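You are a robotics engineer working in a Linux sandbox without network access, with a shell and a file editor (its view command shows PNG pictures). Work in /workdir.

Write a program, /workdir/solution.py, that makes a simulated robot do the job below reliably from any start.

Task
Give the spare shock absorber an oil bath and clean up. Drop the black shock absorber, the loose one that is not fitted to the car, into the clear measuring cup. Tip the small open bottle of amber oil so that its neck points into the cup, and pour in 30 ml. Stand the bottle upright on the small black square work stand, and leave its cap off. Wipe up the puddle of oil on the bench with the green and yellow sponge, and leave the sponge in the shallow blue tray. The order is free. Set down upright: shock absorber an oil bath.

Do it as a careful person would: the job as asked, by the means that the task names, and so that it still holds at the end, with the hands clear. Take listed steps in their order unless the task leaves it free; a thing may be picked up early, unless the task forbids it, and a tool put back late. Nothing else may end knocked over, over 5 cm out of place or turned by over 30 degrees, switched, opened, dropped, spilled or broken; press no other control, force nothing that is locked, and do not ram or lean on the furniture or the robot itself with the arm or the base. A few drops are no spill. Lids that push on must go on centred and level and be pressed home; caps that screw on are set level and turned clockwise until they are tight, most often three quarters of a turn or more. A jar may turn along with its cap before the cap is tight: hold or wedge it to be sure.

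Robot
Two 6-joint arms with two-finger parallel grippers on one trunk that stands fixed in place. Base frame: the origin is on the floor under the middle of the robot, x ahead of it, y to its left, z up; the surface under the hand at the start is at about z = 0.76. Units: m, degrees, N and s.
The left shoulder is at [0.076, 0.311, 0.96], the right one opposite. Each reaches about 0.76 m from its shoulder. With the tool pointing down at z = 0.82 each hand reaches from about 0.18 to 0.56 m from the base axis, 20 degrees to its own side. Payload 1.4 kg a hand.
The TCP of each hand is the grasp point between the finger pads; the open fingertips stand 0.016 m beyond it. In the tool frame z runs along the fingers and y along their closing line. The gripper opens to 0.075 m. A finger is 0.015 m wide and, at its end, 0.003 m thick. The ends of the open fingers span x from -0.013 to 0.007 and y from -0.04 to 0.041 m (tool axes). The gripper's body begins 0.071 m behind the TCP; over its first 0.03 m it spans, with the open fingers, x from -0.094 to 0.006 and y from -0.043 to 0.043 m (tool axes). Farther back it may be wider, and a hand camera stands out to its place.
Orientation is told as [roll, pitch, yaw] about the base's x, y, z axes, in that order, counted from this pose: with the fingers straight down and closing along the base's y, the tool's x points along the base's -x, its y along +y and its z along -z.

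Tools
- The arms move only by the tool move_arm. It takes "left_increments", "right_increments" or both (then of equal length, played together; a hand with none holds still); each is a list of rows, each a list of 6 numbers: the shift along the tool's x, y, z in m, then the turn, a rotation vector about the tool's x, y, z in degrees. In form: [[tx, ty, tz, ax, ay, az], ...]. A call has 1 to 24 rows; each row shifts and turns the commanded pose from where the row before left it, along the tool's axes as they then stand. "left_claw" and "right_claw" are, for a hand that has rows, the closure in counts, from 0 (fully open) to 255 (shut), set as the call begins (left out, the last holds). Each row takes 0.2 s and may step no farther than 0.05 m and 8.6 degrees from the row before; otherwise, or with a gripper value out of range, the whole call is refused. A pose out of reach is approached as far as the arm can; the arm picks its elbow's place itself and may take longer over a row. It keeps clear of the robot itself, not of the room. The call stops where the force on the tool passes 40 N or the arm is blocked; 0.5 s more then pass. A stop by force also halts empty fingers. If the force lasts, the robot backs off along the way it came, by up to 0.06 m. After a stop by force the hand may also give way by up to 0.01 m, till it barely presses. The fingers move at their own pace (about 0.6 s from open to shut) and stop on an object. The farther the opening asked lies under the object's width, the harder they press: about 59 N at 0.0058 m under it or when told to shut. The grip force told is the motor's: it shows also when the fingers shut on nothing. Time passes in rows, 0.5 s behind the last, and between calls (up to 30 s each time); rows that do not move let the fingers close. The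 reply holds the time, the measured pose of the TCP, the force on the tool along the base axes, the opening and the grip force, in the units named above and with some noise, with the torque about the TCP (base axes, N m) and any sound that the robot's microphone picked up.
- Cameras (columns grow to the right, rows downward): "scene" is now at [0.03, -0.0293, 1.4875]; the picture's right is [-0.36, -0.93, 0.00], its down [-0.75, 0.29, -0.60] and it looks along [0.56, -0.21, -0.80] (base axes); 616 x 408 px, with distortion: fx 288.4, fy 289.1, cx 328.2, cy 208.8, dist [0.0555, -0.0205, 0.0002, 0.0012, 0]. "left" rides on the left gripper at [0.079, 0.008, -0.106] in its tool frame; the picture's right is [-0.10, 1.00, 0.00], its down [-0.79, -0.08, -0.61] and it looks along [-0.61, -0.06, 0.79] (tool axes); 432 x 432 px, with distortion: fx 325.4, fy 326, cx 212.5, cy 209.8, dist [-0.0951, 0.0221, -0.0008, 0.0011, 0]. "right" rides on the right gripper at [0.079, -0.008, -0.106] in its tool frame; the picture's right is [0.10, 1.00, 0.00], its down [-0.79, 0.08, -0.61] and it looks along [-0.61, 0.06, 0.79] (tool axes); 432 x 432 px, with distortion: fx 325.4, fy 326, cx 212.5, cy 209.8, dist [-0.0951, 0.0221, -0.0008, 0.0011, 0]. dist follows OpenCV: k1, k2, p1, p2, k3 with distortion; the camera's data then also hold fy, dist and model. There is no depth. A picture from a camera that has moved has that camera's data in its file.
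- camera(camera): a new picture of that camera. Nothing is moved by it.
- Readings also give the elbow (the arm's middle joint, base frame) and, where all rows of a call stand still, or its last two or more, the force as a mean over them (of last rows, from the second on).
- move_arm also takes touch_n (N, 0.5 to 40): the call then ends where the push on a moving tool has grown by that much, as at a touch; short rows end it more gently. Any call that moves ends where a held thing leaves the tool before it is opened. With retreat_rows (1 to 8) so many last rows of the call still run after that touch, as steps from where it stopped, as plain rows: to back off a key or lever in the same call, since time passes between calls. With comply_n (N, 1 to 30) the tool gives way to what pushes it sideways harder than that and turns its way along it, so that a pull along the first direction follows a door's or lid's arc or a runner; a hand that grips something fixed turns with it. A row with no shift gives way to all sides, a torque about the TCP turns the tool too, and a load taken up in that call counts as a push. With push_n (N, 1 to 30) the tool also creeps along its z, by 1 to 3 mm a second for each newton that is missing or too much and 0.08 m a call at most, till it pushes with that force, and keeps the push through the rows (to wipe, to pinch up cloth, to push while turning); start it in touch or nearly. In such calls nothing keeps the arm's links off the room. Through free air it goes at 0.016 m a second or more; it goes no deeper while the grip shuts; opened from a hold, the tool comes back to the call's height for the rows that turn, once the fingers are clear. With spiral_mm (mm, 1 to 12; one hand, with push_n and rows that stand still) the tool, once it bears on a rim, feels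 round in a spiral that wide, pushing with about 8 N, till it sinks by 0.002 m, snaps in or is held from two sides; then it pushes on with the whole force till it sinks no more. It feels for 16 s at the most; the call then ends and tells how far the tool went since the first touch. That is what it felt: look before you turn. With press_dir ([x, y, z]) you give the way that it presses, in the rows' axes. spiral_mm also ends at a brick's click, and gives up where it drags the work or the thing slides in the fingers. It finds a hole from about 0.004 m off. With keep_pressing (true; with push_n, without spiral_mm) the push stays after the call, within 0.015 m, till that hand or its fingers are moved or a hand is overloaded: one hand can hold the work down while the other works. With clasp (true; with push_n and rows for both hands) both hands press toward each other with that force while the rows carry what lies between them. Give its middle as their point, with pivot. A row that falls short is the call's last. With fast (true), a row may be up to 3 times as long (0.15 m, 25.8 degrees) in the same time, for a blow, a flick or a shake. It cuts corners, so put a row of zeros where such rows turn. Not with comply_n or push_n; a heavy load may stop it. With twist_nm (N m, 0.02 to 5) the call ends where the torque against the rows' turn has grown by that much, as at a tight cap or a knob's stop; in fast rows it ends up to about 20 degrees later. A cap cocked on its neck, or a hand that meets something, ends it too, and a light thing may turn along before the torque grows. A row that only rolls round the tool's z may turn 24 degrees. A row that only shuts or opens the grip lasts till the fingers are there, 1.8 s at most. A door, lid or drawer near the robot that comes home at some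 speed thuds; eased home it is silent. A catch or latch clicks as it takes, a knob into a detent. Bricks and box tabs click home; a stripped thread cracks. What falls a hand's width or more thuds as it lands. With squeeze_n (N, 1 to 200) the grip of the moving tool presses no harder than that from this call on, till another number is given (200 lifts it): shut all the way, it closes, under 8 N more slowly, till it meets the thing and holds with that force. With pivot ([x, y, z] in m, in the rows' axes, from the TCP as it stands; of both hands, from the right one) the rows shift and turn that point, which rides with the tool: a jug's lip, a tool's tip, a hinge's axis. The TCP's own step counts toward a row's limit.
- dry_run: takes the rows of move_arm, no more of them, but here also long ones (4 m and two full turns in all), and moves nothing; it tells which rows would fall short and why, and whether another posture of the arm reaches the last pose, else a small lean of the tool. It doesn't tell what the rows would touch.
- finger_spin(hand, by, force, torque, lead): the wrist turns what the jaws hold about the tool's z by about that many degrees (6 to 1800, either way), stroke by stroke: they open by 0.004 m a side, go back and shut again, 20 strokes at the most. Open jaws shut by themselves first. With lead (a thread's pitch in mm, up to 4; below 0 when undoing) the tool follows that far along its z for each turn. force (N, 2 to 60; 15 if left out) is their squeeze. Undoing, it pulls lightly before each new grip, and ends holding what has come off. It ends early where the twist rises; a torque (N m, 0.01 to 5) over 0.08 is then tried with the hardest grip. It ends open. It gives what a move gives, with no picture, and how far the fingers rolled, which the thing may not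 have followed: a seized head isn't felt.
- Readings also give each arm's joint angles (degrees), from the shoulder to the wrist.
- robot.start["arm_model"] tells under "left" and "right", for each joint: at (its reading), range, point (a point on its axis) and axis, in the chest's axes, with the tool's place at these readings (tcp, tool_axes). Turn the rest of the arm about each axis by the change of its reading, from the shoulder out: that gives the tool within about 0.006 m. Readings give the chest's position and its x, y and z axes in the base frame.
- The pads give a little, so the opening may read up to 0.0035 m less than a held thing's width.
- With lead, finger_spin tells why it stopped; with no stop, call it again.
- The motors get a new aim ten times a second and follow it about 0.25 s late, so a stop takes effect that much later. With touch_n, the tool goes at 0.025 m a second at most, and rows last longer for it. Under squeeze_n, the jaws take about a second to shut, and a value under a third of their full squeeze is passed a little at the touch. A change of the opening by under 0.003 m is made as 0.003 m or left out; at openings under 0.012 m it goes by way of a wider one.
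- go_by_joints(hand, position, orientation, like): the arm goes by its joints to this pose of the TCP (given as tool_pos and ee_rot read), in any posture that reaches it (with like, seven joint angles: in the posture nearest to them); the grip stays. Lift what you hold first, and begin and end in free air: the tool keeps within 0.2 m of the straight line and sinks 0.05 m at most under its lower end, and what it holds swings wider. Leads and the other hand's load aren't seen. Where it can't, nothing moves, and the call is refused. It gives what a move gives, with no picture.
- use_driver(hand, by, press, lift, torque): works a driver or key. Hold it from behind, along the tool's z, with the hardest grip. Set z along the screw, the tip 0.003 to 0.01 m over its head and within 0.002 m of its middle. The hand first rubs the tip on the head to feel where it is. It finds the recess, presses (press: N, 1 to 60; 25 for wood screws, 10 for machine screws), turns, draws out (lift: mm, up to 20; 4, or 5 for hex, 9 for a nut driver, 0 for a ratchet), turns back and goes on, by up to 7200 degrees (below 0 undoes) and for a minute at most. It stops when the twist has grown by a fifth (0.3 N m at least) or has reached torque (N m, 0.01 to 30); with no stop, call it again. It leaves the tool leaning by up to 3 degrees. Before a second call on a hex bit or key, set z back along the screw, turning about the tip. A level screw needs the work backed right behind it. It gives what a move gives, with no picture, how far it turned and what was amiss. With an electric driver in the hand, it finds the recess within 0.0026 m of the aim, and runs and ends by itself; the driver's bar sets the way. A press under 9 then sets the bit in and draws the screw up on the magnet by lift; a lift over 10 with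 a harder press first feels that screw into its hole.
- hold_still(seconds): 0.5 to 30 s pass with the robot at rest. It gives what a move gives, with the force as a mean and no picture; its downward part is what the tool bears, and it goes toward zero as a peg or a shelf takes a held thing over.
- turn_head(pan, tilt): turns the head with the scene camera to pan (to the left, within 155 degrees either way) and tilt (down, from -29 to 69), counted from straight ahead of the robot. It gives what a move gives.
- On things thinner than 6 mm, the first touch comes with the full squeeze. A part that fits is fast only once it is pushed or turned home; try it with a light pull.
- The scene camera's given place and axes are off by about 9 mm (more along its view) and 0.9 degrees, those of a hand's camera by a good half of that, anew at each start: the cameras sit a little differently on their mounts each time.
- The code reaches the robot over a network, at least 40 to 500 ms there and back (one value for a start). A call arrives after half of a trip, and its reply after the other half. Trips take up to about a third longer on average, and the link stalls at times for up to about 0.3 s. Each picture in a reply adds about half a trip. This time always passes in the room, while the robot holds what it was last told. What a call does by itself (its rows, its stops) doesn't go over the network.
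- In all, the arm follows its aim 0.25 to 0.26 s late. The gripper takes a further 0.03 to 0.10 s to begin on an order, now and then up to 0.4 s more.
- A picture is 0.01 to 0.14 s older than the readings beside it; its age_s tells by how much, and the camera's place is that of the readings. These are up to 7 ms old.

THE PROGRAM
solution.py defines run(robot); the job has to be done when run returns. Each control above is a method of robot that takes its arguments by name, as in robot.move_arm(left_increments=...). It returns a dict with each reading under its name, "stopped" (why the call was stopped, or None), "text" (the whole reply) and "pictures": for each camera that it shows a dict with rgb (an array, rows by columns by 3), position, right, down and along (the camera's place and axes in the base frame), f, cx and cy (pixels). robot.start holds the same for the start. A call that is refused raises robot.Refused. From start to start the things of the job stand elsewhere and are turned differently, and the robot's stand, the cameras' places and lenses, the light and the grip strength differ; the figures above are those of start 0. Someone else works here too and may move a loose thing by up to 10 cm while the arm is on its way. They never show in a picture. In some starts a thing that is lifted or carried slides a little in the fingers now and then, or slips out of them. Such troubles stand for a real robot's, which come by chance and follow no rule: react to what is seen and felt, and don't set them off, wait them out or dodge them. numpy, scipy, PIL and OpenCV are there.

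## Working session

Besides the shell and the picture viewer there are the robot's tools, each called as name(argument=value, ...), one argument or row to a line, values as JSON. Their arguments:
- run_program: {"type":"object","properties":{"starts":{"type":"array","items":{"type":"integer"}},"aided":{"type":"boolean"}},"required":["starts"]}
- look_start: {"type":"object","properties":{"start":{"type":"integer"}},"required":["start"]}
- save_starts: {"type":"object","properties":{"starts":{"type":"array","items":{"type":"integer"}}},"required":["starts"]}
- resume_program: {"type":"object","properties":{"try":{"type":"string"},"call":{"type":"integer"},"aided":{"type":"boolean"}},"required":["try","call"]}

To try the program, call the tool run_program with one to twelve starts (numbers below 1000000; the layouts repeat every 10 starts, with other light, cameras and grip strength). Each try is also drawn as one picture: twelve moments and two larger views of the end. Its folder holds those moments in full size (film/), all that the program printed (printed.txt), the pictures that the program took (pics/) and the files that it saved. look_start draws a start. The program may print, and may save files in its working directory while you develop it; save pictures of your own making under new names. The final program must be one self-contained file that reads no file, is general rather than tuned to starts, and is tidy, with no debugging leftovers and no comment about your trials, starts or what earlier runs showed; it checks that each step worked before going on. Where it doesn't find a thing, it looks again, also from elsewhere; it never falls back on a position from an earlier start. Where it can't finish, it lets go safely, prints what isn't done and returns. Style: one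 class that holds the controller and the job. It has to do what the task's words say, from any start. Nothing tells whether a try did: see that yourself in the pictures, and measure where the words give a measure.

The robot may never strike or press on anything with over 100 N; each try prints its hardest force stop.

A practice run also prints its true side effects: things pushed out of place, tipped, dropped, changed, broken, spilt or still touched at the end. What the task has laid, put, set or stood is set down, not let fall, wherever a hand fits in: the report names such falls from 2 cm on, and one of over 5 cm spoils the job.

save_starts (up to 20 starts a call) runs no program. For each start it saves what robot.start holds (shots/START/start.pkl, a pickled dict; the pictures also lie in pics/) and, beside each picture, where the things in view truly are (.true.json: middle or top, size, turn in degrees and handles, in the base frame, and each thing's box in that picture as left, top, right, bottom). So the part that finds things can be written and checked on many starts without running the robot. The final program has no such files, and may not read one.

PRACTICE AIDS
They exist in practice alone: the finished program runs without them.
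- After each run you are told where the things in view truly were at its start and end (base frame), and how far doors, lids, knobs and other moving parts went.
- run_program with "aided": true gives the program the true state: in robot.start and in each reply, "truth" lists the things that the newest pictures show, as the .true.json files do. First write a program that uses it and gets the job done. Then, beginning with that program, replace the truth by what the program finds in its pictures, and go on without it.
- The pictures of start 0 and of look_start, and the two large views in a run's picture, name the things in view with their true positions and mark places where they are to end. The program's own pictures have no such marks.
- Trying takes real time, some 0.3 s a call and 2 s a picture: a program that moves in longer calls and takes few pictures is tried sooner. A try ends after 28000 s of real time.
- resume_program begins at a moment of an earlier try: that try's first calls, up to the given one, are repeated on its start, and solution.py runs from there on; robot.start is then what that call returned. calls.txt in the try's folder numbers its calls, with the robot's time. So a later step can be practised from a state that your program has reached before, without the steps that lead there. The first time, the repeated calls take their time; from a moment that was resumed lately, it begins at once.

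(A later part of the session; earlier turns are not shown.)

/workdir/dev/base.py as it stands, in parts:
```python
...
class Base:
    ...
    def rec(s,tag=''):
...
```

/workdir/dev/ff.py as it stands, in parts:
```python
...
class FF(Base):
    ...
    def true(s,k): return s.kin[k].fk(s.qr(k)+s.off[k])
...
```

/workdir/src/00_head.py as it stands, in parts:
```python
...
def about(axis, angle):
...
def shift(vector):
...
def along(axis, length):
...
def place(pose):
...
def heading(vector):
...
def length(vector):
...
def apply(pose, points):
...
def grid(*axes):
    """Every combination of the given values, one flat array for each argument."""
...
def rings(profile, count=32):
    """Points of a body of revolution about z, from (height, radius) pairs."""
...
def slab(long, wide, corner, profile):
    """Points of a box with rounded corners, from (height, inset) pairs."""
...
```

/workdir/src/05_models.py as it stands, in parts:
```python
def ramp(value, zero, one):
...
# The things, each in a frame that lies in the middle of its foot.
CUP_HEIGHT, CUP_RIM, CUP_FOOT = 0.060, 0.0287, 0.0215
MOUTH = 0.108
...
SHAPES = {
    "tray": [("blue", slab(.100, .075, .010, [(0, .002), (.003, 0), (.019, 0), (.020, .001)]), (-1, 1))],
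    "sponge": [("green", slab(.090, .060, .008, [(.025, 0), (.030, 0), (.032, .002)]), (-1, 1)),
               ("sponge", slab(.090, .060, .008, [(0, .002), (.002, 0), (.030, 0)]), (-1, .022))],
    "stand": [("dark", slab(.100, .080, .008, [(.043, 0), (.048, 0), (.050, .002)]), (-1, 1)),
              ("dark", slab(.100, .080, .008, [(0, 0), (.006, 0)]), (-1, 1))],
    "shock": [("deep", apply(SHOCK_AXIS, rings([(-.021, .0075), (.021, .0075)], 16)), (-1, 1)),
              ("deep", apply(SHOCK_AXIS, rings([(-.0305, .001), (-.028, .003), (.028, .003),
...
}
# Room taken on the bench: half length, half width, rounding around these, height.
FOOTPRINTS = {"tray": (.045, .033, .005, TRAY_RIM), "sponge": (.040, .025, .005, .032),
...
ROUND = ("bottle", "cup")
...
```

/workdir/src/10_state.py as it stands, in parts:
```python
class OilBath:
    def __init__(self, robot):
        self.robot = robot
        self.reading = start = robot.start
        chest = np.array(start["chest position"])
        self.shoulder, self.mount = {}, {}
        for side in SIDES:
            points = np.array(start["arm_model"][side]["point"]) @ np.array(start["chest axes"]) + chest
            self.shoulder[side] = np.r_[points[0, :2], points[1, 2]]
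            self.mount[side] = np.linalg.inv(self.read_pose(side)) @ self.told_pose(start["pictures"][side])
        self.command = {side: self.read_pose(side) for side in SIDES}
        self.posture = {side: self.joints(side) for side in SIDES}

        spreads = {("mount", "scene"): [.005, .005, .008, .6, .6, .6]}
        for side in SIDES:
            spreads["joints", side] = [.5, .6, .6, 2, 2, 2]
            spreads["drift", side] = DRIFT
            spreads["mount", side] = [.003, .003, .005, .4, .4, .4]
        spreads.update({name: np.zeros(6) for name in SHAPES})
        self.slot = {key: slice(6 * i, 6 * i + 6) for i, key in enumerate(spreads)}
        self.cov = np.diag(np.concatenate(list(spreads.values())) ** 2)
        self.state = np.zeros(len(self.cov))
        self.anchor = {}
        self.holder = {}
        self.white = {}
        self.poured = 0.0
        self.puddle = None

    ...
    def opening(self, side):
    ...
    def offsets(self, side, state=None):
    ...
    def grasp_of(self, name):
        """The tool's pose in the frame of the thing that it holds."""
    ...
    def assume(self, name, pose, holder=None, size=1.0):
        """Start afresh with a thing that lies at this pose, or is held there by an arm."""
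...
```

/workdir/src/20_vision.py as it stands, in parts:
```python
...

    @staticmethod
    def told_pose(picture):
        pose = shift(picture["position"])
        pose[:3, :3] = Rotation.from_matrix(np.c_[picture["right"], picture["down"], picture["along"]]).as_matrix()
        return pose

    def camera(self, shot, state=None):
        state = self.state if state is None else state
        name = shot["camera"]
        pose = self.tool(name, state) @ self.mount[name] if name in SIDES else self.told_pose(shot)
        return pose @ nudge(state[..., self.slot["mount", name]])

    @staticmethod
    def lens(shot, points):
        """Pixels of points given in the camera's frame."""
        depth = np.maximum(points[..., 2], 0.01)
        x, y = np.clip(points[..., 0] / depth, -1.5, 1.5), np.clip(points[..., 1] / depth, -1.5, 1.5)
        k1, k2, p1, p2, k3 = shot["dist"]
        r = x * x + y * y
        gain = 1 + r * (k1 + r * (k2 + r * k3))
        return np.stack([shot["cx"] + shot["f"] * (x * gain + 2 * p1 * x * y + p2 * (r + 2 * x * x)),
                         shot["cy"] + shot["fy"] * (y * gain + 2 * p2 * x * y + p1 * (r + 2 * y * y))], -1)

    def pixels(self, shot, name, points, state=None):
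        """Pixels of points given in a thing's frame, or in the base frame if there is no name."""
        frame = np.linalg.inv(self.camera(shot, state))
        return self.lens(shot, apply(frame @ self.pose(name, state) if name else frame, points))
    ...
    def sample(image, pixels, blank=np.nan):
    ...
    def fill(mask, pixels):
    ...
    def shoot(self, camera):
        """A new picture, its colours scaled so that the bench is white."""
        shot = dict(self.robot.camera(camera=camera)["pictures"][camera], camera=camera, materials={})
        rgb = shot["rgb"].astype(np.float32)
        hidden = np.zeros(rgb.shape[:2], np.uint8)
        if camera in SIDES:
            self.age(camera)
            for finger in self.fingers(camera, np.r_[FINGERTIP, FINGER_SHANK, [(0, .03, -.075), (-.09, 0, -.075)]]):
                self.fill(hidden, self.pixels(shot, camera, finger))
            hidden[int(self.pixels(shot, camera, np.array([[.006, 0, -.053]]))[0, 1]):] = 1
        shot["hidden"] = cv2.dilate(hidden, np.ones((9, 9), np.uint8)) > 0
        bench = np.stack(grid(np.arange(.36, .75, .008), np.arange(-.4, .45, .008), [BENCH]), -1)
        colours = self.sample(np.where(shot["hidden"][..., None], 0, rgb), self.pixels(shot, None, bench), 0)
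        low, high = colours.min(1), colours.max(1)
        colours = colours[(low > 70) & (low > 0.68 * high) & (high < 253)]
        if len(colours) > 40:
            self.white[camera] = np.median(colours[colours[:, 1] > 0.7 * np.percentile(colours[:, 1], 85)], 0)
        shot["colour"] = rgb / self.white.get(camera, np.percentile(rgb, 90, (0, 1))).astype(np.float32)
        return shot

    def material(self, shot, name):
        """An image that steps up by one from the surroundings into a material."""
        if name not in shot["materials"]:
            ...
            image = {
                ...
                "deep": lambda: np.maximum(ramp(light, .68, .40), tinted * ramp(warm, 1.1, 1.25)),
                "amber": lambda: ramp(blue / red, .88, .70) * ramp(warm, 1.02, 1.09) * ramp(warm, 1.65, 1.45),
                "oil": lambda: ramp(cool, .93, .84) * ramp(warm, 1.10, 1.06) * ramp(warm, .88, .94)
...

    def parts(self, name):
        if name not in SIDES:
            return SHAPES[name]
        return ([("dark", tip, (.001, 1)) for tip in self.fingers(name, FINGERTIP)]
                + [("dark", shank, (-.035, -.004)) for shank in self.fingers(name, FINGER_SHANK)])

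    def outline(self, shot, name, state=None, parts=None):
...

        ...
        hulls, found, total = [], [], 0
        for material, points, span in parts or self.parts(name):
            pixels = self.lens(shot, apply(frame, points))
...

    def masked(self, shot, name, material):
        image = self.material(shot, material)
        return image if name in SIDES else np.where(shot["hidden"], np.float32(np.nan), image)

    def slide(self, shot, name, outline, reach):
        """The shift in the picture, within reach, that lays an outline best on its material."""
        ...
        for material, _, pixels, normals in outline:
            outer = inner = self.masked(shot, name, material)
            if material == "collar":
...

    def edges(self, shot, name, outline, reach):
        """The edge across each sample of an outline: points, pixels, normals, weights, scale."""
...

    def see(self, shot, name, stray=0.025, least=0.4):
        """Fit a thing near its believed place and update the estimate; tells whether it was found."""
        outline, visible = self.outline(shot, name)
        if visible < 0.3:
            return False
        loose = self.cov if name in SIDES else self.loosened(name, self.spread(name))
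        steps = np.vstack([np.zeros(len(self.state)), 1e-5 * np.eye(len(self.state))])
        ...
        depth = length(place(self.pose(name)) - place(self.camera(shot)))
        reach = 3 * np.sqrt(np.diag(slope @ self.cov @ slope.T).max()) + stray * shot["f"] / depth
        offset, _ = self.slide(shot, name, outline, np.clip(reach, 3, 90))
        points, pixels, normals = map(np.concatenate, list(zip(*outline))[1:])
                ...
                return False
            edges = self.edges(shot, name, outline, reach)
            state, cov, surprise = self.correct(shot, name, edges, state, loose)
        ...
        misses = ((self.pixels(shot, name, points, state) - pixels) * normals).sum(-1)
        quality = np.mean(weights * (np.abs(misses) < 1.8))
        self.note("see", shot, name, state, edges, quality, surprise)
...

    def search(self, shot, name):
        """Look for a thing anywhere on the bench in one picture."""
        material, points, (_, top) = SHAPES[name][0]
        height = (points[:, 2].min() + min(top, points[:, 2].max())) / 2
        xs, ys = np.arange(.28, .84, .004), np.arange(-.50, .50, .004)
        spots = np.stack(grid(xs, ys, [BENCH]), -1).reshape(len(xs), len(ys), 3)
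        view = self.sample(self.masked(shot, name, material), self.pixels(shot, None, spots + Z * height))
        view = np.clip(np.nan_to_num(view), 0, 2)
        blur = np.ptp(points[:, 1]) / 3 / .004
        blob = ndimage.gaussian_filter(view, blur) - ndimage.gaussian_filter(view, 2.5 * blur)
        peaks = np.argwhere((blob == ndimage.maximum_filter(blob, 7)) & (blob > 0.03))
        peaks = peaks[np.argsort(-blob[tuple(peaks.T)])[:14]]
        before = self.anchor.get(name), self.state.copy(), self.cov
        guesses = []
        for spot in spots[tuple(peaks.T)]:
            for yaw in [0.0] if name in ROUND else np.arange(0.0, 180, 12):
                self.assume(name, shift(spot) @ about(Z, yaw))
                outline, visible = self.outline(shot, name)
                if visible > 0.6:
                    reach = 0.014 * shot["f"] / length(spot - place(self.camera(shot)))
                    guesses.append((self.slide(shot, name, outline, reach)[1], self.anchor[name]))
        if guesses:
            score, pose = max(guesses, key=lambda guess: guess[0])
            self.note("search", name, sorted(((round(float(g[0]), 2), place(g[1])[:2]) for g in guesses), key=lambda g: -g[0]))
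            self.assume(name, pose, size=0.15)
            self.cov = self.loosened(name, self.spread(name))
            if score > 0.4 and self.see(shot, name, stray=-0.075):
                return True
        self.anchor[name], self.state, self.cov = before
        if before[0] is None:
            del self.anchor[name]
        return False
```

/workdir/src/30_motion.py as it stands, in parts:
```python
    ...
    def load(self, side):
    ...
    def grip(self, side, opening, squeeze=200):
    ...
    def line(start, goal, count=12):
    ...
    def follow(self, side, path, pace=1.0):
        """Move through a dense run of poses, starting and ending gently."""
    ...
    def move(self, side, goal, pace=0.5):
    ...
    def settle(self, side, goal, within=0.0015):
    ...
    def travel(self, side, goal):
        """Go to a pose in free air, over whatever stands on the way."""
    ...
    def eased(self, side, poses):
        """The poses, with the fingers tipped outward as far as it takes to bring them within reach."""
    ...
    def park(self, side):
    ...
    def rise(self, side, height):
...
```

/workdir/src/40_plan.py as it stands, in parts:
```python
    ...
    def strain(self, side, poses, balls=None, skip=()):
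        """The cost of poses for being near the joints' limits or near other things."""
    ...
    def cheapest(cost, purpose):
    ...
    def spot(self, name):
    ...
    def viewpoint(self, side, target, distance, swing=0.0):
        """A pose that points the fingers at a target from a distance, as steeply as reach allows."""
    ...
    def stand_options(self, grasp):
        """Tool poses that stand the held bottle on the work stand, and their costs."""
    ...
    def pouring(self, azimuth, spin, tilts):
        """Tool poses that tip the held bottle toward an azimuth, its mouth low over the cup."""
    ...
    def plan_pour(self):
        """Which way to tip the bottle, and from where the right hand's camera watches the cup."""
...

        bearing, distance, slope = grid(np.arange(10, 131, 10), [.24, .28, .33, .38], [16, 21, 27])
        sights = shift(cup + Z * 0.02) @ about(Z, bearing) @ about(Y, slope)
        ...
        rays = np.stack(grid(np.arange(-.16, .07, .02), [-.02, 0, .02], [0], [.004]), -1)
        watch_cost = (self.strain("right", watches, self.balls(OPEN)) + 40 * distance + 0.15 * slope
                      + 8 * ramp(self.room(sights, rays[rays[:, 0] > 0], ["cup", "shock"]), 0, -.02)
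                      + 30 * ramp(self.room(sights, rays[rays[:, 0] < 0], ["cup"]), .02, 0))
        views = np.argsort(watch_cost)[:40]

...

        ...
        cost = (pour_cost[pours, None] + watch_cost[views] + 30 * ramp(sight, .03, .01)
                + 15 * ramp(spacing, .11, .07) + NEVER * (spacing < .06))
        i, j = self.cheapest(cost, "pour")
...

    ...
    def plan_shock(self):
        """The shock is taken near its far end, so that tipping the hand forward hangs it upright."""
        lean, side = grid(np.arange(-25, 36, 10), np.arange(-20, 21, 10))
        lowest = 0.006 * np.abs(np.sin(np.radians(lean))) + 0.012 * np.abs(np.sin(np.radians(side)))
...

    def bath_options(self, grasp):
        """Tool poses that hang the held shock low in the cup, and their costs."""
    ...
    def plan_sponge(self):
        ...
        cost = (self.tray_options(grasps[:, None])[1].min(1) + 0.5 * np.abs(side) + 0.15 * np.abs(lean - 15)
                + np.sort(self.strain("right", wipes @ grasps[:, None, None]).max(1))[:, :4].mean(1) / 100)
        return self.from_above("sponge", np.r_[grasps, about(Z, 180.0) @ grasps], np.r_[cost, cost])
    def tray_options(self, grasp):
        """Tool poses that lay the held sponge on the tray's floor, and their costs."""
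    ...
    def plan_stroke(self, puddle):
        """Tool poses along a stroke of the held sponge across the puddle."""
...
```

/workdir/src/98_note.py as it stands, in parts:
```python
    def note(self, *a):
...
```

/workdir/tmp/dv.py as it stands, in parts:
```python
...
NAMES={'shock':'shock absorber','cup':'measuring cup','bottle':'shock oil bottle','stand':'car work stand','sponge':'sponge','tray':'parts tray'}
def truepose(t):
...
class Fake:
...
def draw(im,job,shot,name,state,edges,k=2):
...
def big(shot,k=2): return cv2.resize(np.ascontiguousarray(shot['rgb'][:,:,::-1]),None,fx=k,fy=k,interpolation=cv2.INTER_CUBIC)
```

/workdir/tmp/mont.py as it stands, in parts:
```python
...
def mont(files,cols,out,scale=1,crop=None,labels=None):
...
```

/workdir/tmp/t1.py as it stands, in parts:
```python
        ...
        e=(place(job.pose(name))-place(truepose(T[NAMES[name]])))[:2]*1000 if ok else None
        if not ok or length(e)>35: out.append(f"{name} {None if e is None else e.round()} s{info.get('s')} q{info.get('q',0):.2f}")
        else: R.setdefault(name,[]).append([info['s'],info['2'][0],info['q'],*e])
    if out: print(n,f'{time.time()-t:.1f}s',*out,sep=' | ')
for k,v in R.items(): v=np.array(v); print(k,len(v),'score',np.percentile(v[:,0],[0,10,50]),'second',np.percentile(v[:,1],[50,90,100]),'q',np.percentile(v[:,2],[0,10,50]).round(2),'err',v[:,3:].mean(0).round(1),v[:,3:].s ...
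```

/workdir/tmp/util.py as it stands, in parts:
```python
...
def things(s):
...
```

```bash
cd /workdir; python - <<'E'
s=open('src/40_plan.py').read()
s=s.replace("+ 40 * distance + 0.15 * slope","+ 30 * distance + 0.15 * slope").replace("15 * ramp(spacing, .11, .07) + NEVER * (spacing < .06)","25 * ramp(spacing, .11, .06) + NEVER * (spacing < .06)")
s=s.replace("[.24, .28, .33, .38], [16, 21, 27]","[.26, .30, .34, .38], [16, 22]").replace("np.argsort(watch_cost)[:40]","np.argsort(watch_cost)[:60]")
s=s.replace("grid(np.arange(-25, 36, 10), np.arange(-20, 21, 10))","grid(np.arange(-25, 36, 5), np.arange(-20, 21, 10))")
s=s.replace("np.sort(self.strain(\"right\", wipes @ grasps[:, None, None]).max(1))[:, :4].mean(1) / 100)","np.sort(self.strain(\"right\", wipes @ grasps[:, None, None]).max(1))[:, 2])")
open('src/40_plan.py','w').write(s)
s=open('src/20_vision.py').read()
s=s.replace('''        shot["hidden"] = cv2.dilate(hidden, np.ones((9, 9), np.uint8)) > 0
''','''        shot["gripper"] = cv2.dilate(hidden, np.ones((9, 9), np.uint8))
''').replace('np.where(shot["hidden"][..., None], 0, rgb)','np.where(shot["gripper"][..., None], 0, rgb)')
s=s.replace('''            if name not in SIDES:
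                keep[keep] = ~shot["hidden"][tuple(pixels[keep].astype(int).T[::-1])]
''','''            keep[keep] = shot["hidden"][tuple(pixels[keep].astype(int).T[::-1])] == 0
''')
s=s.replace('''    def masked(self, shot, name, material):
        image = self.material(shot, material)
        return image if name in SIDES else np.where(shot["hidden"], np.float32(np.nan), image)
''','''    def hide(self, shot, name, covers):
        """Mark what the gripper and the covering things hide from view."""
        shot["hidden"] = shot["gripper"] * (name not in SIDES)
        for other in covers:
            cloud = BOTTLE if other == "bottle" else np.concatenate([part[1] for part in SHAPES[other]])
            if (apply(np.linalg.inv(self.camera(shot)) @ self.pose(other), cloud)[:, 2] > 0.03).all():
                self.fill(shot["hidden"], self.pixels(shot, other, cloud))

    def masked(self, shot, material):
        return np.where(shot["hidden"], np.float32(np.nan), self.material(shot, material))
''')
s=s.replace('self.masked(shot, name, material)','self.masked(shot, material)').replace('def slide(self, shot, name, outline','def slide(self, shot, outline').replace('self.slide(shot, name, ','self.slide(shot, ').replace('def edges(self, shot, name, ','def edges(self, shot, ').replace('self.edges(shot, name, ','self.edges(shot, ')
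s=s.replace('''        outline, visible = self.outline(shot, name)
        if visible < 0.3:
            return False
        loose''','''        def distance(thing):
            return length(place(self.pose(thing) @ along(Z, FOOTPRINTS[thing][3])) - place(self.camera(shot)))

        self.hide(shot, name, [] if name in SIDES or name in self.holder else
                  [other for other in self.anchor if other != "cup" and distance(other) < distance(name)])
        outline, visible = self.outline(shot, name)
        if visible < 0.3:
            return False
        loose''')
s=s.replace('''        height = (points[:, 2].min()''','''        self.hide(shot, name, self.holder)
        height = (points[:, 2].min()''')
open('src/20_vision.py','w').write(s)
E
cat > src/50_job.py <<'E'
    # ---------------------------------------------------------------- looking and handling

    def look(self, camera, *needed):
        """Take a picture and fit all that it shows; the needed things have to be among them."""
        shot = self.shoot(camera)
        if camera in SIDES and not self.load(camera):
            self.see(shot, camera, stray=0)
        for name in SHAPES:
            if name in needed:
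                if not self.see(shot, name):
                    raise RuntimeError(f"the {name} is not where it was expected")
            elif name in self.anchor and name not in self.holder:
                self.see(shot, name, stray=0.005, least=0.65)
        return shot

    def find_puddle(self, shot):
        """Points of the bench that are wet with oil."""
        self.hide(shot, None, self.anchor)
        xs, ys = np.arange(.30, .78, .003), np.arange(-.35, .40, .003)
        spots = np.stack(grid(xs, ys, [BENCH]), -1).reshape(len(xs), len(ys), 3)
        wet = self.sample(self.masked(shot, "oil"), self.pixels(shot, None, spots)) > 0.5
        patches, count = ndimage.label(ndimage.binary_opening(wet, np.ones((3, 3))))
        if not count:
            return spots[:0, 0]
        return spots[patches == np.bincount(patches.ravel())[1:].argmax() + 1]

    def survey(self):
        """Clear the head camera's view and find everything with it."""
        for side in ("right", "left"):
            self.park(side)
        self.reading = self.robot.turn_head(pan=0, tilt=55)
        shot = self.shoot("scene")
        for name in SHAPES:
            if name not in self.holder and name not in self.done:
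                if not (name in self.anchor and self.see(shot, name, stray=0.01, least=0.6)):
                    self.search(shot, name)
        self.puddle = self.find_puddle(shot)

    def calibrate(self):
        """Look at the things from several sides with each hand, which shows up the arms' errors."""
        for side, names in (("right", ("tray", "sponge")), ("left", ("cup", "stand", "bottle"))):
            middle = np.mean([self.spot(name) for name in names], 0)
            for swing in (-35, 35):
                self.travel(side, self.viewpoint(side, middle, 0.2, swing))
                self.look(side)
            if side == "right":
                self.park(side)
        self.travel("left", self.viewpoint("left", self.spot("cup") + 0.03 * Z, 0.13))
        self.look("left", "cup")

    def set_free(self, name):
        """Believe that a thing which has left the fingers rests on what lies below it."""
        pose, height = self.pose(name), BENCH
        for support, top in (("stand", STAND_TOP), ("tray", TRAY_FLOOR)):
            if (np.abs(place(np.linalg.inv(self.pose(support)) @ pose)[:2]) < FOOTPRINTS[support][:2]).all():
                height += top
        self.assume(name, shift(np.r_[place(pose)[:2], height]) @ about(Z, heading(pose[:3, 0])), size=0.2)

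    def fetch(self, name):
        """Take a thing unless it is held already, looking at it anew on the way there."""
        if name in self.holder:
            return
        side = ARM[name]
        least, most, wide, asked, squeeze = GRIPS[name]
        way = {"bottle": self.plan_bottle, "shock": self.plan_shock, "sponge": self.plan_sponge}[name]()
        planned = self.pose(name)
        self.travel(side, planned @ way[0])
        for stage in way[1:]:
            self.look(side, name)
            if length(self.spot(name) - place(planned)) > 0.02:
                raise RuntimeError(f"the {name} has been moved")
            if self.opening(side) > wide + 0.005:
                self.grip(side, wide)
            self.move(side, self.pose(name) @ stage, 0.3)
        self.settle(side, self.pose(name) @ way[-1])
        self.note("grasping", name)
        self.grip(side, asked, squeeze)
        if not least < self.opening(side) < most or self.reading[side + "_grip_force"] < 2:
            raise RuntimeError(f"the fingers missed the {name}")
        tool, pose = self.tool(side), self.pose(name)
        askew = heading(tool[:3, 1]) - heading(pose[:3, 1])
        centre = place(np.linalg.inv(pose) @ tool) - place(way[-1]) * (1, 1, 0)
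        pose = pose @ about(Z, askew)
        pose = pose @ along(Y, place(about(Z, -askew) @ shift(centre))[1])
        self.assume(name, pose, side, size=0.15)
        self.move(side, self.eased(side, along(Z, 0.04) @ tool), 0.3)
        self.look(side, name)

    def release(self, name, opening=OPEN):
        side = self.holder[name]
        self.note("releasing", name)
        self.set_free(name)
        self.grip(side, opening)

    # ---------------------------------------------------------------- the job

    def pour(self):
        self.fetch("bottle")
        azimuth, spin, watch = self.plan_pour()
        planned = self.spot("cup")
        self.travel("left", self.pouring(azimuth, spin, np.array(READY))[0])
        self.travel("right", watch)
        self.look("left", "bottle")
        shot = self.look("right", "cup")
        if length(self.spot("cup") - planned) > 0.02:
            raise RuntimeError("the cup has been moved")
        self.dose(azimuth, spin, shot)
        self.park("right")

    def stand_bottle(self):
        self.fetch("bottle")
        poses, cost = self.stand_options(self.grasp_of("bottle"))
        choice = self.cheapest(cost, "reach the work stand")
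        self.travel("left", along(Z, 0.025) @ poses[choice])
        self.look("left", "bottle")
        goal = self.stand_options(self.grasp_of("bottle"))[0][choice]
        self.move("left", along(Z, 0.010) @ goal, 0.25)
        self.settle("left", along(Z, 0.010) @ goal, 0.002)
        self.move("left", along(Z, -0.003) @ goal, 0.12)
        self.release("bottle")
        self.move("left", goal @ along(Z, -0.06), 0.4)
        self.look("left", "bottle")

    def bathe_shock(self):
        self.fetch("shock")
        poses, cost = self.bath_options(self.grasp_of("shock"))
        choice = self.cheapest(cost, "reach into the cup")
        self.travel("left", along(Z, 0.065) @ poses[choice])
        self.look("left", "shock")
        goal = self.bath_options(self.grasp_of("shock"))[0][choice]
        self.move("left", along(Z, 0.03) @ goal, 0.3)
        self.settle("left", along(Z, 0.03) @ goal, 0.002)
        self.look("left", "shock")
        self.move("left", goal, 0.2)
        self.release("shock", self.opening("left") + 0.012)
        del self.anchor["shock"]
        self.move("left", goal @ along(Z, -0.02) @ along(X, -0.03), 0.3)
        self.grip("left", OPEN)
        self.travel("left", self.viewpoint("left", self.spot("cup") + 0.03 * Z, 0.13))
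        self.look("left")
        self.park("left")

    def wipe(self):
        self.fetch("sponge")
        stroke = self.plan_stroke(self.puddle)
        self.travel("right", along(Z, 0.03) @ stroke[0])
        pressed = along(Z, -0.003) @ stroke
        self.move("right", pressed[0], 0.25)
        self.follow("right", np.r_[pressed, pressed[::-1], pressed], 0.4)
        self.rise("right", 0.05)
        self.look("right", "sponge")
        self.survey()
        if len(self.puddle):
            raise RuntimeError("there is still oil on the bench")

    def stow_sponge(self):
        self.fetch("sponge")
        poses, cost = self.tray_options(self.grasp_of("sponge"))
        choice = self.cheapest(cost, "reach the tray")
        self.travel("right", self.eased("right", along(Z, 0.05) @ poses[choice]))
        self.look("right", "sponge", "tray")
        goal = self.tray_options(self.grasp_of("sponge"))[0][choice]
        self.move("right", along(Z, 0.025) @ goal, 0.3)
        self.settle("right", along(Z, 0.025) @ goal)
        self.look("right", "sponge")
        self.move("right", goal, 0.15)
        self.move("right", along(Z, 0.006) @ goal, 0.15)
        self.release("sponge", 0.068)
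        self.move("right", self.eased("right", along(Z, 0.01) @ goal @ along(Z, -0.11)), 0.4)
        self.grip("right", OPEN)
        self.look("right", "sponge")
        self.park("right")

    def recover(self):
        for side in SIDES:
            if not self.load(side) and self.opening(side) < OPEN - 0.003:
                self.grip(side, OPEN)
        self.survey()

    def attempt(self, step):
        for again in range(4):
            try:
                if again:
                    self.recover()
                step()
                return True
            except (RuntimeError, self.robot.Refused) as trouble:
                print(f"{step.__name__}: {trouble}")
        return False

    def run(self):
        for side in SIDES:
            if place(self.tool(side))[2] < 0.97:
                self.rise(side, 1.0 - place(self.tool(side))[2])
        self.attempt(self.survey)
        self.attempt(self.calibrate)
        for name, step in (("oil", self.pour), ("bottle", self.stand_bottle), ("shock", self.bathe_shock),
                           ("puddle", self.wipe), ("sponge", self.stow_sponge)):
            if self.attempt(step):
                self.done.add(name)

E
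sed -i 's/        self.poured = 0.0/        self.done = set()\n        self.poured = 0.0/' src/10_state.py
cat > src/45_dose.py <<'E'
    def dose(self, azimuth, spin, shot):
        pass

E
cat > tmp/t3.py <<'E'
exec(open('tmp/dv.py').read())
ims=[]
for run,idx in (('004_start0',[9,10,11,12]),('005_start0',[0,3]),('014_start10',None)):
    D=pickle.load(open(f'runs/{run}/log.pkl','rb')); st=D['start'] if 'arm_model' in D['start'] else shot(0)
    job=OilBath(Fake(st)); T=things(0)
    for k,v in NAMES.items(): job.assume(k,truepose(T[v]),size=.05)
    L=[D['log'][i] for i in idx] if idx else [l for l in D['log'] if l['cam'] in SIDES]; L=L if idx else [L[0],L[1],L[7]]
    for l in L:
        job.reading=l['r']; job.robot.next={l['cam']:l['pic']}; rec=[]; job.note=lambda k,*a: rec.append((k,a))
        sh=job.look(l['cam']); im=big(sh); txt=''
        for k,a in rec:
            if k=='see': draw(im,job,sh,a[1],a[2],a[3]); txt+=f' | {a[1]} q{a[4]:.2f} s{a[5]:.0f}'
            if k=='unmoved': txt+=f' u{a[0]:.0f}'
        print(run,l['cam'],txt); ims.append(im[:520][::-1,::-1].copy())
    print(job.offsets('left'),job.state[job.slot['mount','left']],job.offsets('right'))
mont(ims,3,'tmp/a.png',.75)
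E
python tmp/t3.py
```

```text
004_start0 left  | left q0.77 s3 u3 | stand q0.40 s3 | bottle q0.58 s0 | cup q0.64 s1
004_start0 left  | left q0.83 s0 u0 | stand q0.37 s3 | bottle q0.47 s1 | cup q0.52 s1
004_start0 right  | right q0.67 s3 u3 | stand q0.67 s1 u3 | bottle q0.82 s3 u24
004_start0 right  | right q0.64 s0 u0 | stand q0.63 s1 | bottle q0.82 s0 u2
[-0. -0. -0.  0.  0.  0.] [ 0.0015 -0.0002 -0.0013 -0.4482 -0.0933 -0.6865] [ 0.3008 -0.7594  0.0678 -1.0288  0.9362 -0.5193]
005_start0 left  | left q0.81 s4 u4 | tray q0.87 s1 u2 | bottle q0.81 s2 u6
005_start0 right  | right q0.60 s4 u3 | stand q0.61 s1 | shock q0.82 s4 u3 | cup q0.84 s0 u3
[-0.1827 -0.992   0.7932  0.3468 -0.6247  1.3526] [ 0.0019  0.0004 -0.0027 -0.5573 -0.1879 -0.5961] [ 0.1316 -0.1984 -0.1184 -0.8756  1.2535 -0.3471]
014_start10 left  | left q0.81 s14 u14 | shock q0.44 s0 | cup q0.73 s3 u2
014_start10 left  | left q0.84 s0 u0 | shock q0.44 s0
014_start10 right  | right q0.78 s3 u3 | tray q0.92 s2 u1 | sponge q0.46 s4 | stand q0.78 s1 u5 | bottle q0.74 s1 u2
[-0.1794 -0.6027 -0.2711  0.3397 -0.9156  0.3993] [ 0.0095  0.005   0.0006 -0.4236  0.3805  0.2309] [ 0.0805 -0.9694  0.0056 -0.0257  1.8391  0.4027]
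```

View /workdir/tmp/a.png

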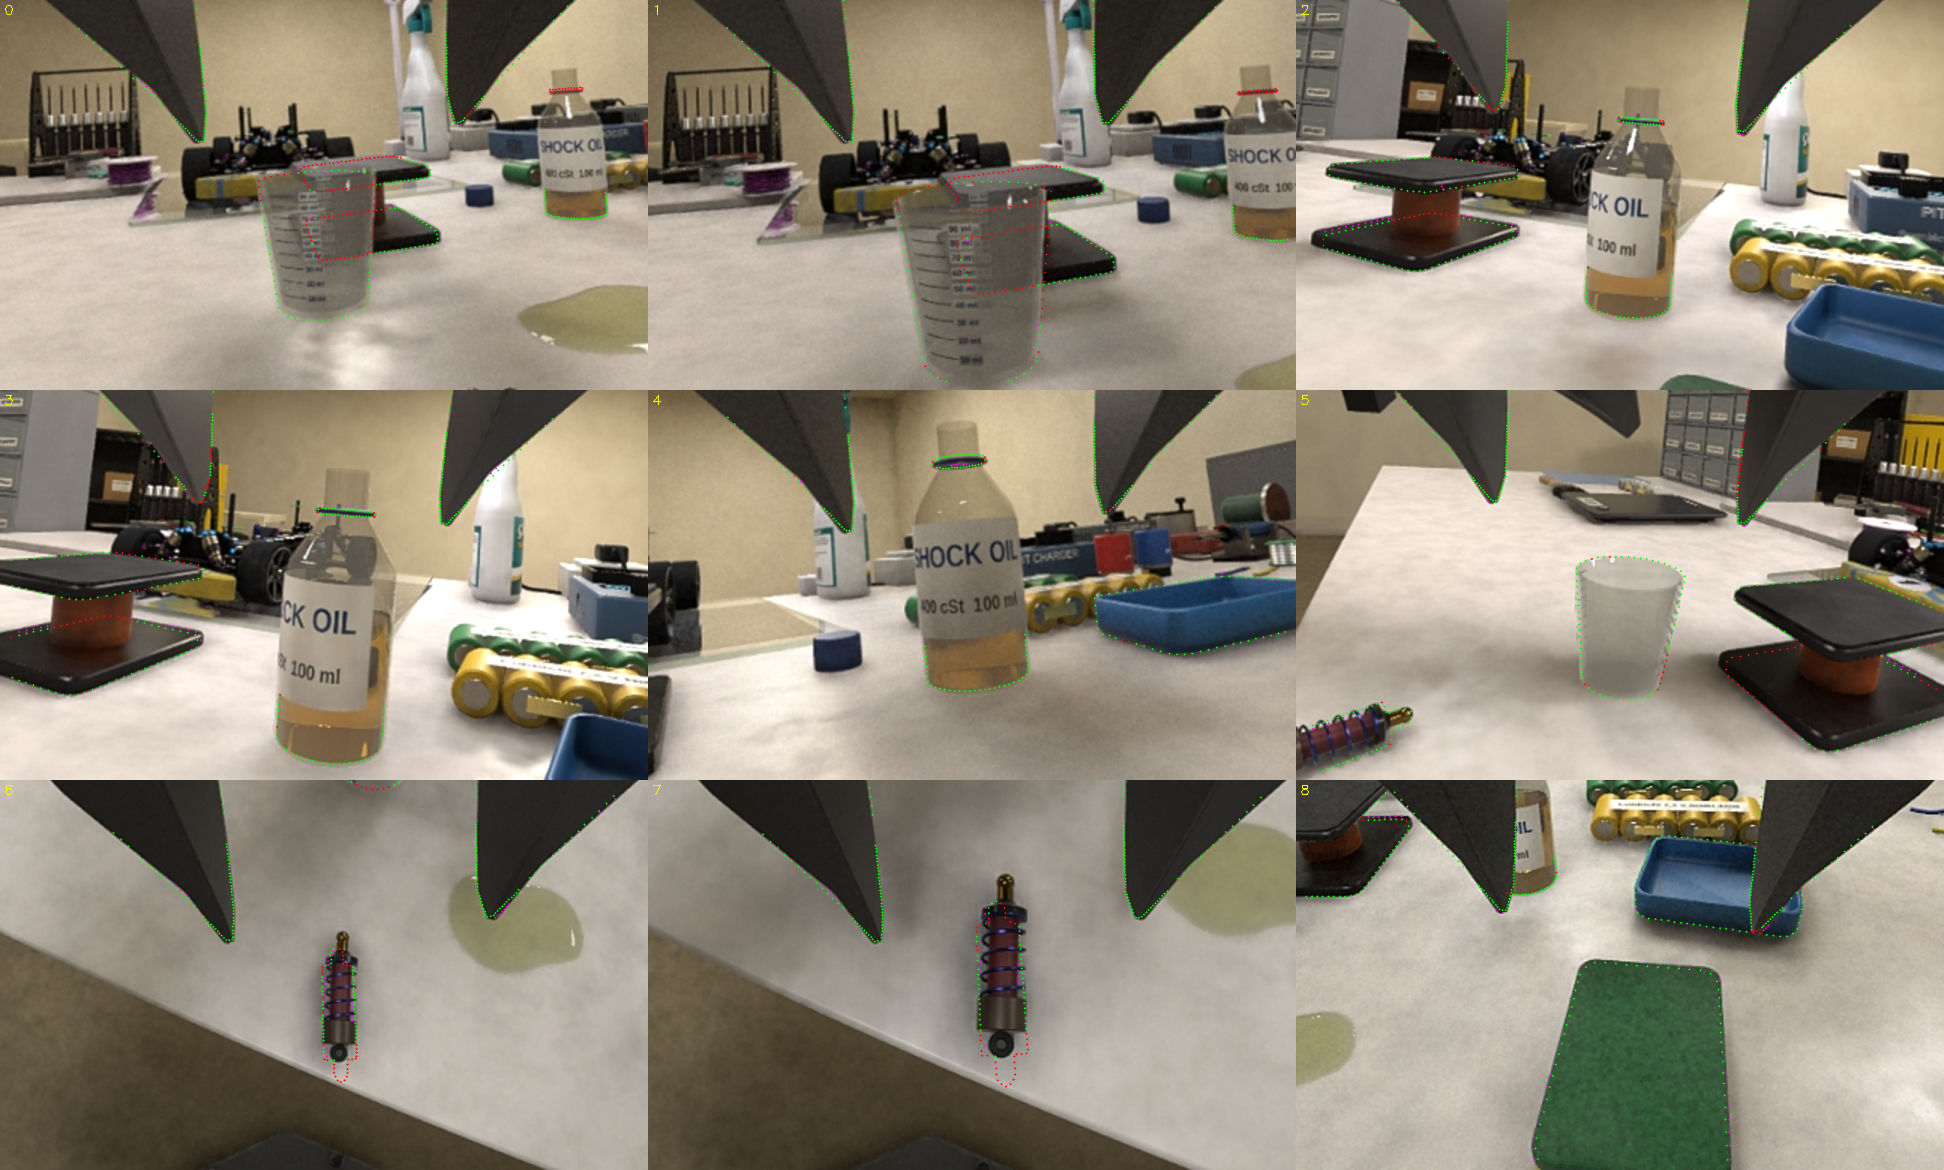

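```bash
cd /workdir; cat > tmp/t4.py <<'E'
exec(open('tmp/dv.py').read())
ims=[]
for n in [2,24,35,57,8,21,19,15]:
    s=shot(n); job=OilBath(Fake(s)); sh=job.shoot('scene')
    t=[t for t in json.load(open(f'shots/{n}/pics/000_scene.true.json'))['things'] if t['name']=='shock oil bottle'][0]; l,u,r,b=t['box']; x,y=(l+r)//2,(u+b)//2
    c=lambda im: im[y-22:y+22,x-22:x+44]
    M=np.dstack([job.material(sh,'collar'),job.material(sh,'oil'),job.material(sh,'amber')])
    ims+= [np.ascontiguousarray(c(sh['rgb'][:,:,::-1])),(c(M)*255).astype(np.uint8)]
mont(ims,4,'tmp/a.png',5)
E
python tmp/t4.py
```

```text
(no output)
```

View /workdir/tmp/a.png

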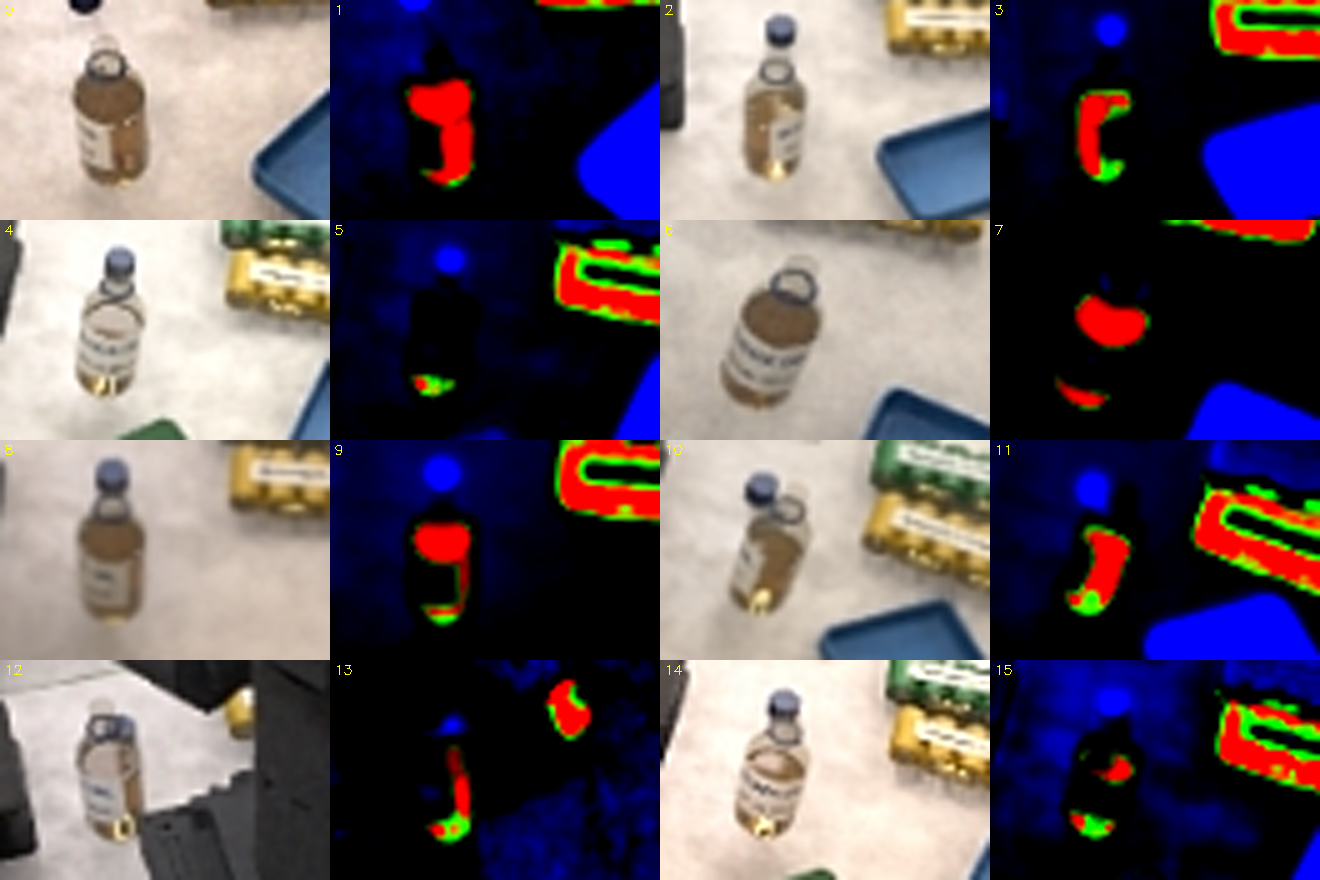

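```bash
cd /workdir; python - <<'E'
s=open('src/05_models.py').read()
s=s.replace('''# Room taken''','''FROM_ABOVE = {"bottle": [("shade", rings([(0, .021), (.002, .022), (.069, .022), (.092, .0115)]), (-1, .085))],
              "stand": [("dark", slab(.100, .080, .008, [(0, 0), (.048, 0), (.050, .002)]), (-1, 1))]}
# What tells a thing from others of its outline: a material, and the points where it shows.
SIGNS = {"tray": ("blue", rings([(.004, .025)], 12)), "sponge": ("green", rings([(.032, .02)], 12)),
         "stand": ("dark", rings([(.050, .03)], 12)), "cup": ("haze", rings([(.045, .015)], 12)),
         "shock": ("spring", np.outer(np.linspace(-.012, .012, 8), X) + .010 * Z),
         "bottle": ("golden", rings([(.004, .012), (.004, .017)], 12))}
# Room taken''')
s=s.replace("rings([(-.021, .0075), (.021, .0075)], 16)","rings([(-.021, .0078), (.021, .0078)], 16)")
s=s.replace("0.060, 0.0287, 0.0215","0.060, 0.0285, 0.0205")
open('src/05_models.py','w').write(s)
s=open('src/20_vision.py').read()
s=s.replace('''                "amber": lambda''','''                "spring": lambda: ramp(warm, 1.08, 1.2) * ramp(cool, .88, 1.0) * ramp(light, .7, .5),
                "golden": lambda: ramp(blue / red, .94, .82) * ramp(warm, .97, 1.02) * ramp(warm, 1.65, 1.45),
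                "haze": lambda: ramp(light, .42, .52) * ramp(light, 1.02, .9) * (1 - tinted),
                "shade": lambda: -np.log(light) / .22,
                "amber": lambda''')
s=s.replace('''    def parts(self, name):
        if name not in SIDES:
            return SHAPES[name]
''','''    def parts(self, shot, name):
        if name not in SIDES:
            eye = place(np.linalg.inv(self.pose(name)) @ self.camera(shot))
            return FROM_ABOVE[name] if name in FROM_ABOVE and eye[2] > 0.62 * length(eye) else SHAPES[name]
''').replace("parts or self.parts(name)","parts or self.parts(shot, name)")
a=s.index("    def slide("); b=s.index("    def edges(")
s=s[:a]+'''    @staticmethod
    def balance(normals):
        """Weights that give each direction of an outline the same say."""
        weights = 1 / (2 + (np.maximum(normals @ normals.T, 0) ** 8).sum(1))
        return weights / weights.sum()

    def slide(self, shot, outline, reach):
        """The shift in the picture, within reach, that lays an outline best on its material."""
        _, pixels, normals = map(np.concatenate, list(zip(*outline))[1:])
        gap = 1.2 + 0.025 * np.ptp(pixels, axis=0).max()
        weights = self.balance(normals)
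        shifts = np.stack(grid(*[np.linspace(-reach, reach, 2 * int(reach / max(1, gap / 2)) + 1)] * 2), -1)
        scores = []
        for material, _, pixels, normals in outline:
            outer = inner = self.masked(shot, material)
            if material in ("collar", "deep") and shot["camera"] in SIDES:
                inner = ndimage.maximum_filter(np.nan_to_num(outer), int(gap) * 2 - 1)
            moved = pixels + shifts[:, None]
            inside = self.sample(inner, moved - gap * normals)
            outside = np.maximum(self.sample(outer, moved + gap * normals), self.sample(outer, moved + 2.5 * gap * normals))
            scores.append(np.nan_to_num(np.clip(inside - outside, -0.3, 1)))
        score = np.concatenate(scores, 1) @ weights
        best = np.argmax(score - 0.03 * length(shifts) / reach)
        return shifts[best], score[best]

'''+s[b:]
s=s.replace("quality = np.mean(weights * (np.abs(misses) < 1.8))","quality = self.balance(normals) @ (weights * (np.abs(misses) < 1.2 + 0.0008 * shot[\"f\"] / depth))")
a=s.index("    def search(")
s=s[:a]+'''    def search(self, shot, name):
        """Look for a thing anywhere on the bench in a picture taken from above."""
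        material, points, _ = FROM_ABOVE.get(name, SHAPES[name])[0]
        sign, marks = SIGNS[name]
        self.hide(shot, name, self.holder)
        xs, ys = np.arange(.28, .84, .004), np.arange(-.50, .50, .004)
        spots = np.stack(grid(xs, ys, [BENCH]), -1).reshape(len(xs), len(ys), 3)
        view = self.sample(self.masked(shot, material), self.pixels(shot, None, spots + Z * points[:, 2].mean()))
        view = np.clip(np.nan_to_num(view), 0, 1.5)
        blur = np.ptp(points[:, 1]) / 3 / .004
        blob = ndimage.gaussian_filter(view, blur) - ndimage.gaussian_filter(view, 2.5 * blur)
        peaks = np.argwhere((blob == ndimage.maximum_filter(blob, 5)) & (blob > 0.03))
        peaks = peaks[np.argsort(-blob[tuple(peaks.T)])[:80 if name in ROUND else 14]]
        before = dict(self.anchor), self.state.copy(), self.cov
        guesses = []
        for spot in spots[tuple(peaks.T)]:
            for yaw in [0.0] if name in ROUND else np.arange(0.0, 180, 12):
                self.assume(name, shift(spot) @ about(Z, yaw))
                outline, visible = self.outline(shot, name)
                if visible < 0.6:
                    continue
                corner = self.pixels(shot, None, spot + np.array([0 * X, 0.01 * X, 0.01 * Y]))
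                scale = (corner[1:] - corner[0]).T / 0.01
                offset, score = self.slide(shot, outline, length(scale[:, 1]) * (0.028 if name in ROUND else 0.014))
                shown = np.sort(np.nan_to_num(self.sample(self.masked(shot, sign), self.pixels(shot, name, marks) + offset)))
                guesses.append((score * np.sqrt(shown[len(shown) * 2 // 3:].mean()),
                                shift(np.r_[np.linalg.solve(scale, offset), 0]) @ self.anchor[name]))
        if guesses:
            score, pose = max(guesses, key=lambda guess: guess[0])
            self.note("search", name, sorted(((round(float(g[0]), 2), place(g[1])[:2]) for g in guesses), key=lambda g: -g[0]))
            self.assume(name, pose)
            if score > 0.4 and self.see(shot, name, stray=None):
                return True
        self.anchor, self.state, self.cov = before
        return False

'''
s=s.replace('''        reach = 3 * np.sqrt(np.diag(slope @ self.cov @ slope.T).max()) + stray * shot["f"] / depth
''','''        reach = 0 if stray is None else 3 * np.sqrt(np.diag(slope @ self.cov @ slope.T).max()) + stray * shot["f"] / depth
''')
open('src/20_vision.py','w').write(s)
s=open('tmp/t1.py').read()
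s=s.replace("if not ok or length(e)>35:","""if not ok or length(e)>35:
            P=apply(truepose(T[NAMES[name]]),np.concatenate([p[1] for p in SHAPES[name]])); uv=job.pixels(sh,None,P); c=job.sample(job.material(sh,'dark'),uv)
            if name!='stand' and np.nanmean(c)>.3: continue
        if not ok or length(e)>35:""")
open('tmp/t1.py','w').write(s)
E
python tmp/t1.py 0 30 & python tmp/t1.py 30 60 > tmp/o2; wait; cat tmp/o2;  python tmp/t3.py | tail -4
```

```text
10 | 1.6s | bottle [129. 251.] s0.9 q0.61
17 | 1.6s | bottle [343. 454.] s0.86 q0.66 | cup [  17. -267.] s0.68 q0.64
19 | 1.3s | bottle [107. -97.] s0.81 q0.66
20 | 1.3s | stand None s0.4 q0.39 | bottle [-277.  266.] s0.69 q0.63
21 | 1.5s | shock None s0.38 q0.00
23 | 1.5s | stand None s0.47 q0.38
27 | 1.6s | cup [ 292. -150.] s0.49 q0.50
tray 22 score [0.46  0.96  0.985] second [0.14  0.288 0.37 ] q [0.48 0.99 1.  ] err [5.3 1.7] [11.7  8.6]
sponge 23 score [0.66  0.902 0.94 ] second [0.25 0.28 0.29] q [0.63 0.83 0.92] err [3.  3.7] [9.4 8.5]
stand 28 score [0.55  0.6   0.735] second [0.49  0.513 0.58 ] q [0.65 0.67 0.77] err [-2.1  2.5] [10.7  9.7]
shock 26 score [0.5   0.675 0.815] second [0.285 0.385 0.41 ] q [0.54 0.79 0.89] err [-0.2  4.1] [10.9  9.7]
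bottle 22 score [0.81  0.833 0.93 ] second [0.8  0.86 0.93] q [0.82 0.91 0.94] err [2.4 3.5] [11.2  9.2]
cup 18 score [0.46  0.753 0.98 ] second [0.495 0.607 0.68 ] q [0.57 0.89 0.99] err [0.6 5.4] [10.8  9. ]
32 | 1.5s | cup None s0.67 q0.24
34 | 1.3s | bottle [ 64. 145.] s0.81 q0.79
40 | 1.7s | bottle [239. 426.] s0.88 q0.51 | cup [  81. -192.] s0.49 q0.73
41 | 1.4s | cup [ 401. -146.] s0.51 q0.54
43 | 1.3s | stand [-153. -358.] s0.4 q0.41
44 | 1.3s | bottle [153. 323.] s0.93 q0.81
49 | 1.3s | tray None s0.33 q0.00
50 | 1.4s | bottle [228. 362.] s0.86 q0.73
57 | 1.6s | bottle [232. 322.] s0.93 q0.79
sponge 21 score [0.41 0.86 0.94] second [0.23 0.27 0.32] q [0.4  0.8  0.92] err [2.4 1.5] [10.5  8.7]
stand 29 score [0.45  0.556 0.76 ] second [0.48  0.512 0.57 ] q [0.55 0.66 0.79] err [-2.3  3.6] [13.9  9.7]
shock 29 score [0.47  0.656 0.77 ] second [0.23 0.38 0.41] q [0.41 0.75 0.88] err [0.6 4.6] [12.3  9.7]
bottle 20 score [0.72 0.81 0.94] second [0.825 0.89  0.9  ] q [0.85 0.89 0.95] err [2.  3.4] [11.9  8.5]
tray 21 score [0.47 0.87 0.98] second [0.15 0.27 0.4 ] q [0.4  0.99 1.  ] err [4.7 1.9] [10.3  9.4]
cup 14 score [0.4   0.642 0.98 ] second [0.475 0.694 0.88 ] q [0.44 0.69 0.99] err [3.8 2.9] [13.2  8.7]
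014_start10 left  | left q0.93 s14 u14 | shock q0.86 s1 u13 | cup q0.43 s0
014_start10 left  | left q0.94 s0 u0 | shock q0.82 s2 u13
014_start10 right  | right q0.82 s3 u3 | tray q0.92 s2 u1 | sponge q0.99 s4 u5 | stand q0.75 s4 u14 | bottle q0.58 s2
[ 1.3247 -0.4635  0.3012  0.3784 -1.6331 -5.1587] [ 0.0096  0.0052  0.0005 -0.3884  0.364   0.191 ] [-0.2444 -0.3474  0.6402 -1.7942  1.5351 -0.0407]
```

```bash
cd /workdir; cat > tmp/t5.py <<'E'
exec(open('tmp/dv.py').read())
from scipy.optimize import least_squares
D=pickle.load(open(f'runs/004_start0/log.pkl','rb'))
job=OilBath(Fake(D['start'])); T=things(0)
for k,v in NAMES.items(): job.assume(k,truepose(T[v]),size=.03)
ims=[]
for i in (9,10):
    l=D['log'][i]; job.reading=l['r']; job.robot.next={l['cam']:l['pic']}; sh=job.shoot('left'); job.see(sh,'left',0)
    for n in('stand','bottle','cup'): print(job.see(sh,n,least=.3),end=' ')
    eye=place(np.linalg.inv(job.pose('cup'))@job.camera(sh)); print(eye)
    a=np.radians(heading(eye)+np.linspace(-70,70,350)); z=np.arange(.066,-.004,-.0001)
    r=CUP_FOOT+(CUP_RIM-CUP_FOOT)*z/.06
    P=np.stack([r[:,None]*np.cos(a),r[:,None]*np.sin(a),z[:,None]+0*a],-1)
    U=job.sample(sh['colour'],job.pixels(sh,'cup',P)); g=U.mean(2)
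    prof=g[:,70:120].mean(1); d=ndimage.gaussian_filter1d(prof,4,order=2); pk=[j for j in range(20,680) if d[j]==d[j-15:j+15].max() and d[j]>d.max()*.25]; print(np.round(z[pk][::-1]*1000,1))
    im=(np.clip((U-.2)*1.3,0,1)*255).astype(np.uint8)[:,:,::-1].copy()
    for h in range(0,61,10): cv2.line(im,(0,660-h*10),(20,660-h*10),(0,0,255),1)
    ims.append(im)
    im=big(sh,5); uv=job.pixels(sh,'cup',SHAPES['cup'][0][1]); 
    for q in uv: cv2.circle(im,tuple(((q+.5)*5).astype(int)),2,(0,255,0),-1)
    c=((uv.mean(0))*5).astype(int); ims.append(im[max(0,c[1]-350):c[1]+350,c[0]-280:c[0]+280][::-1,::-1].copy())
mont(ims,4,'tmp/a.png',.8)
E
python tmp/t5.py
```

```text
True True True [-0.0836  0.2171  0.0911]
[11.  17.9 24.2 30.2 35.9 41.2 46.4 51.  55.8]
True True True [-0.0655  0.1722  0.0923]
[]/workdir/tmp/t5.py:16: RuntimeWarning: invalid value encountered in cast
  im=(np.clip((U-.2)*1.3,0,1)*255).astype(np.uint8)[:,:,::-1].copy()
```

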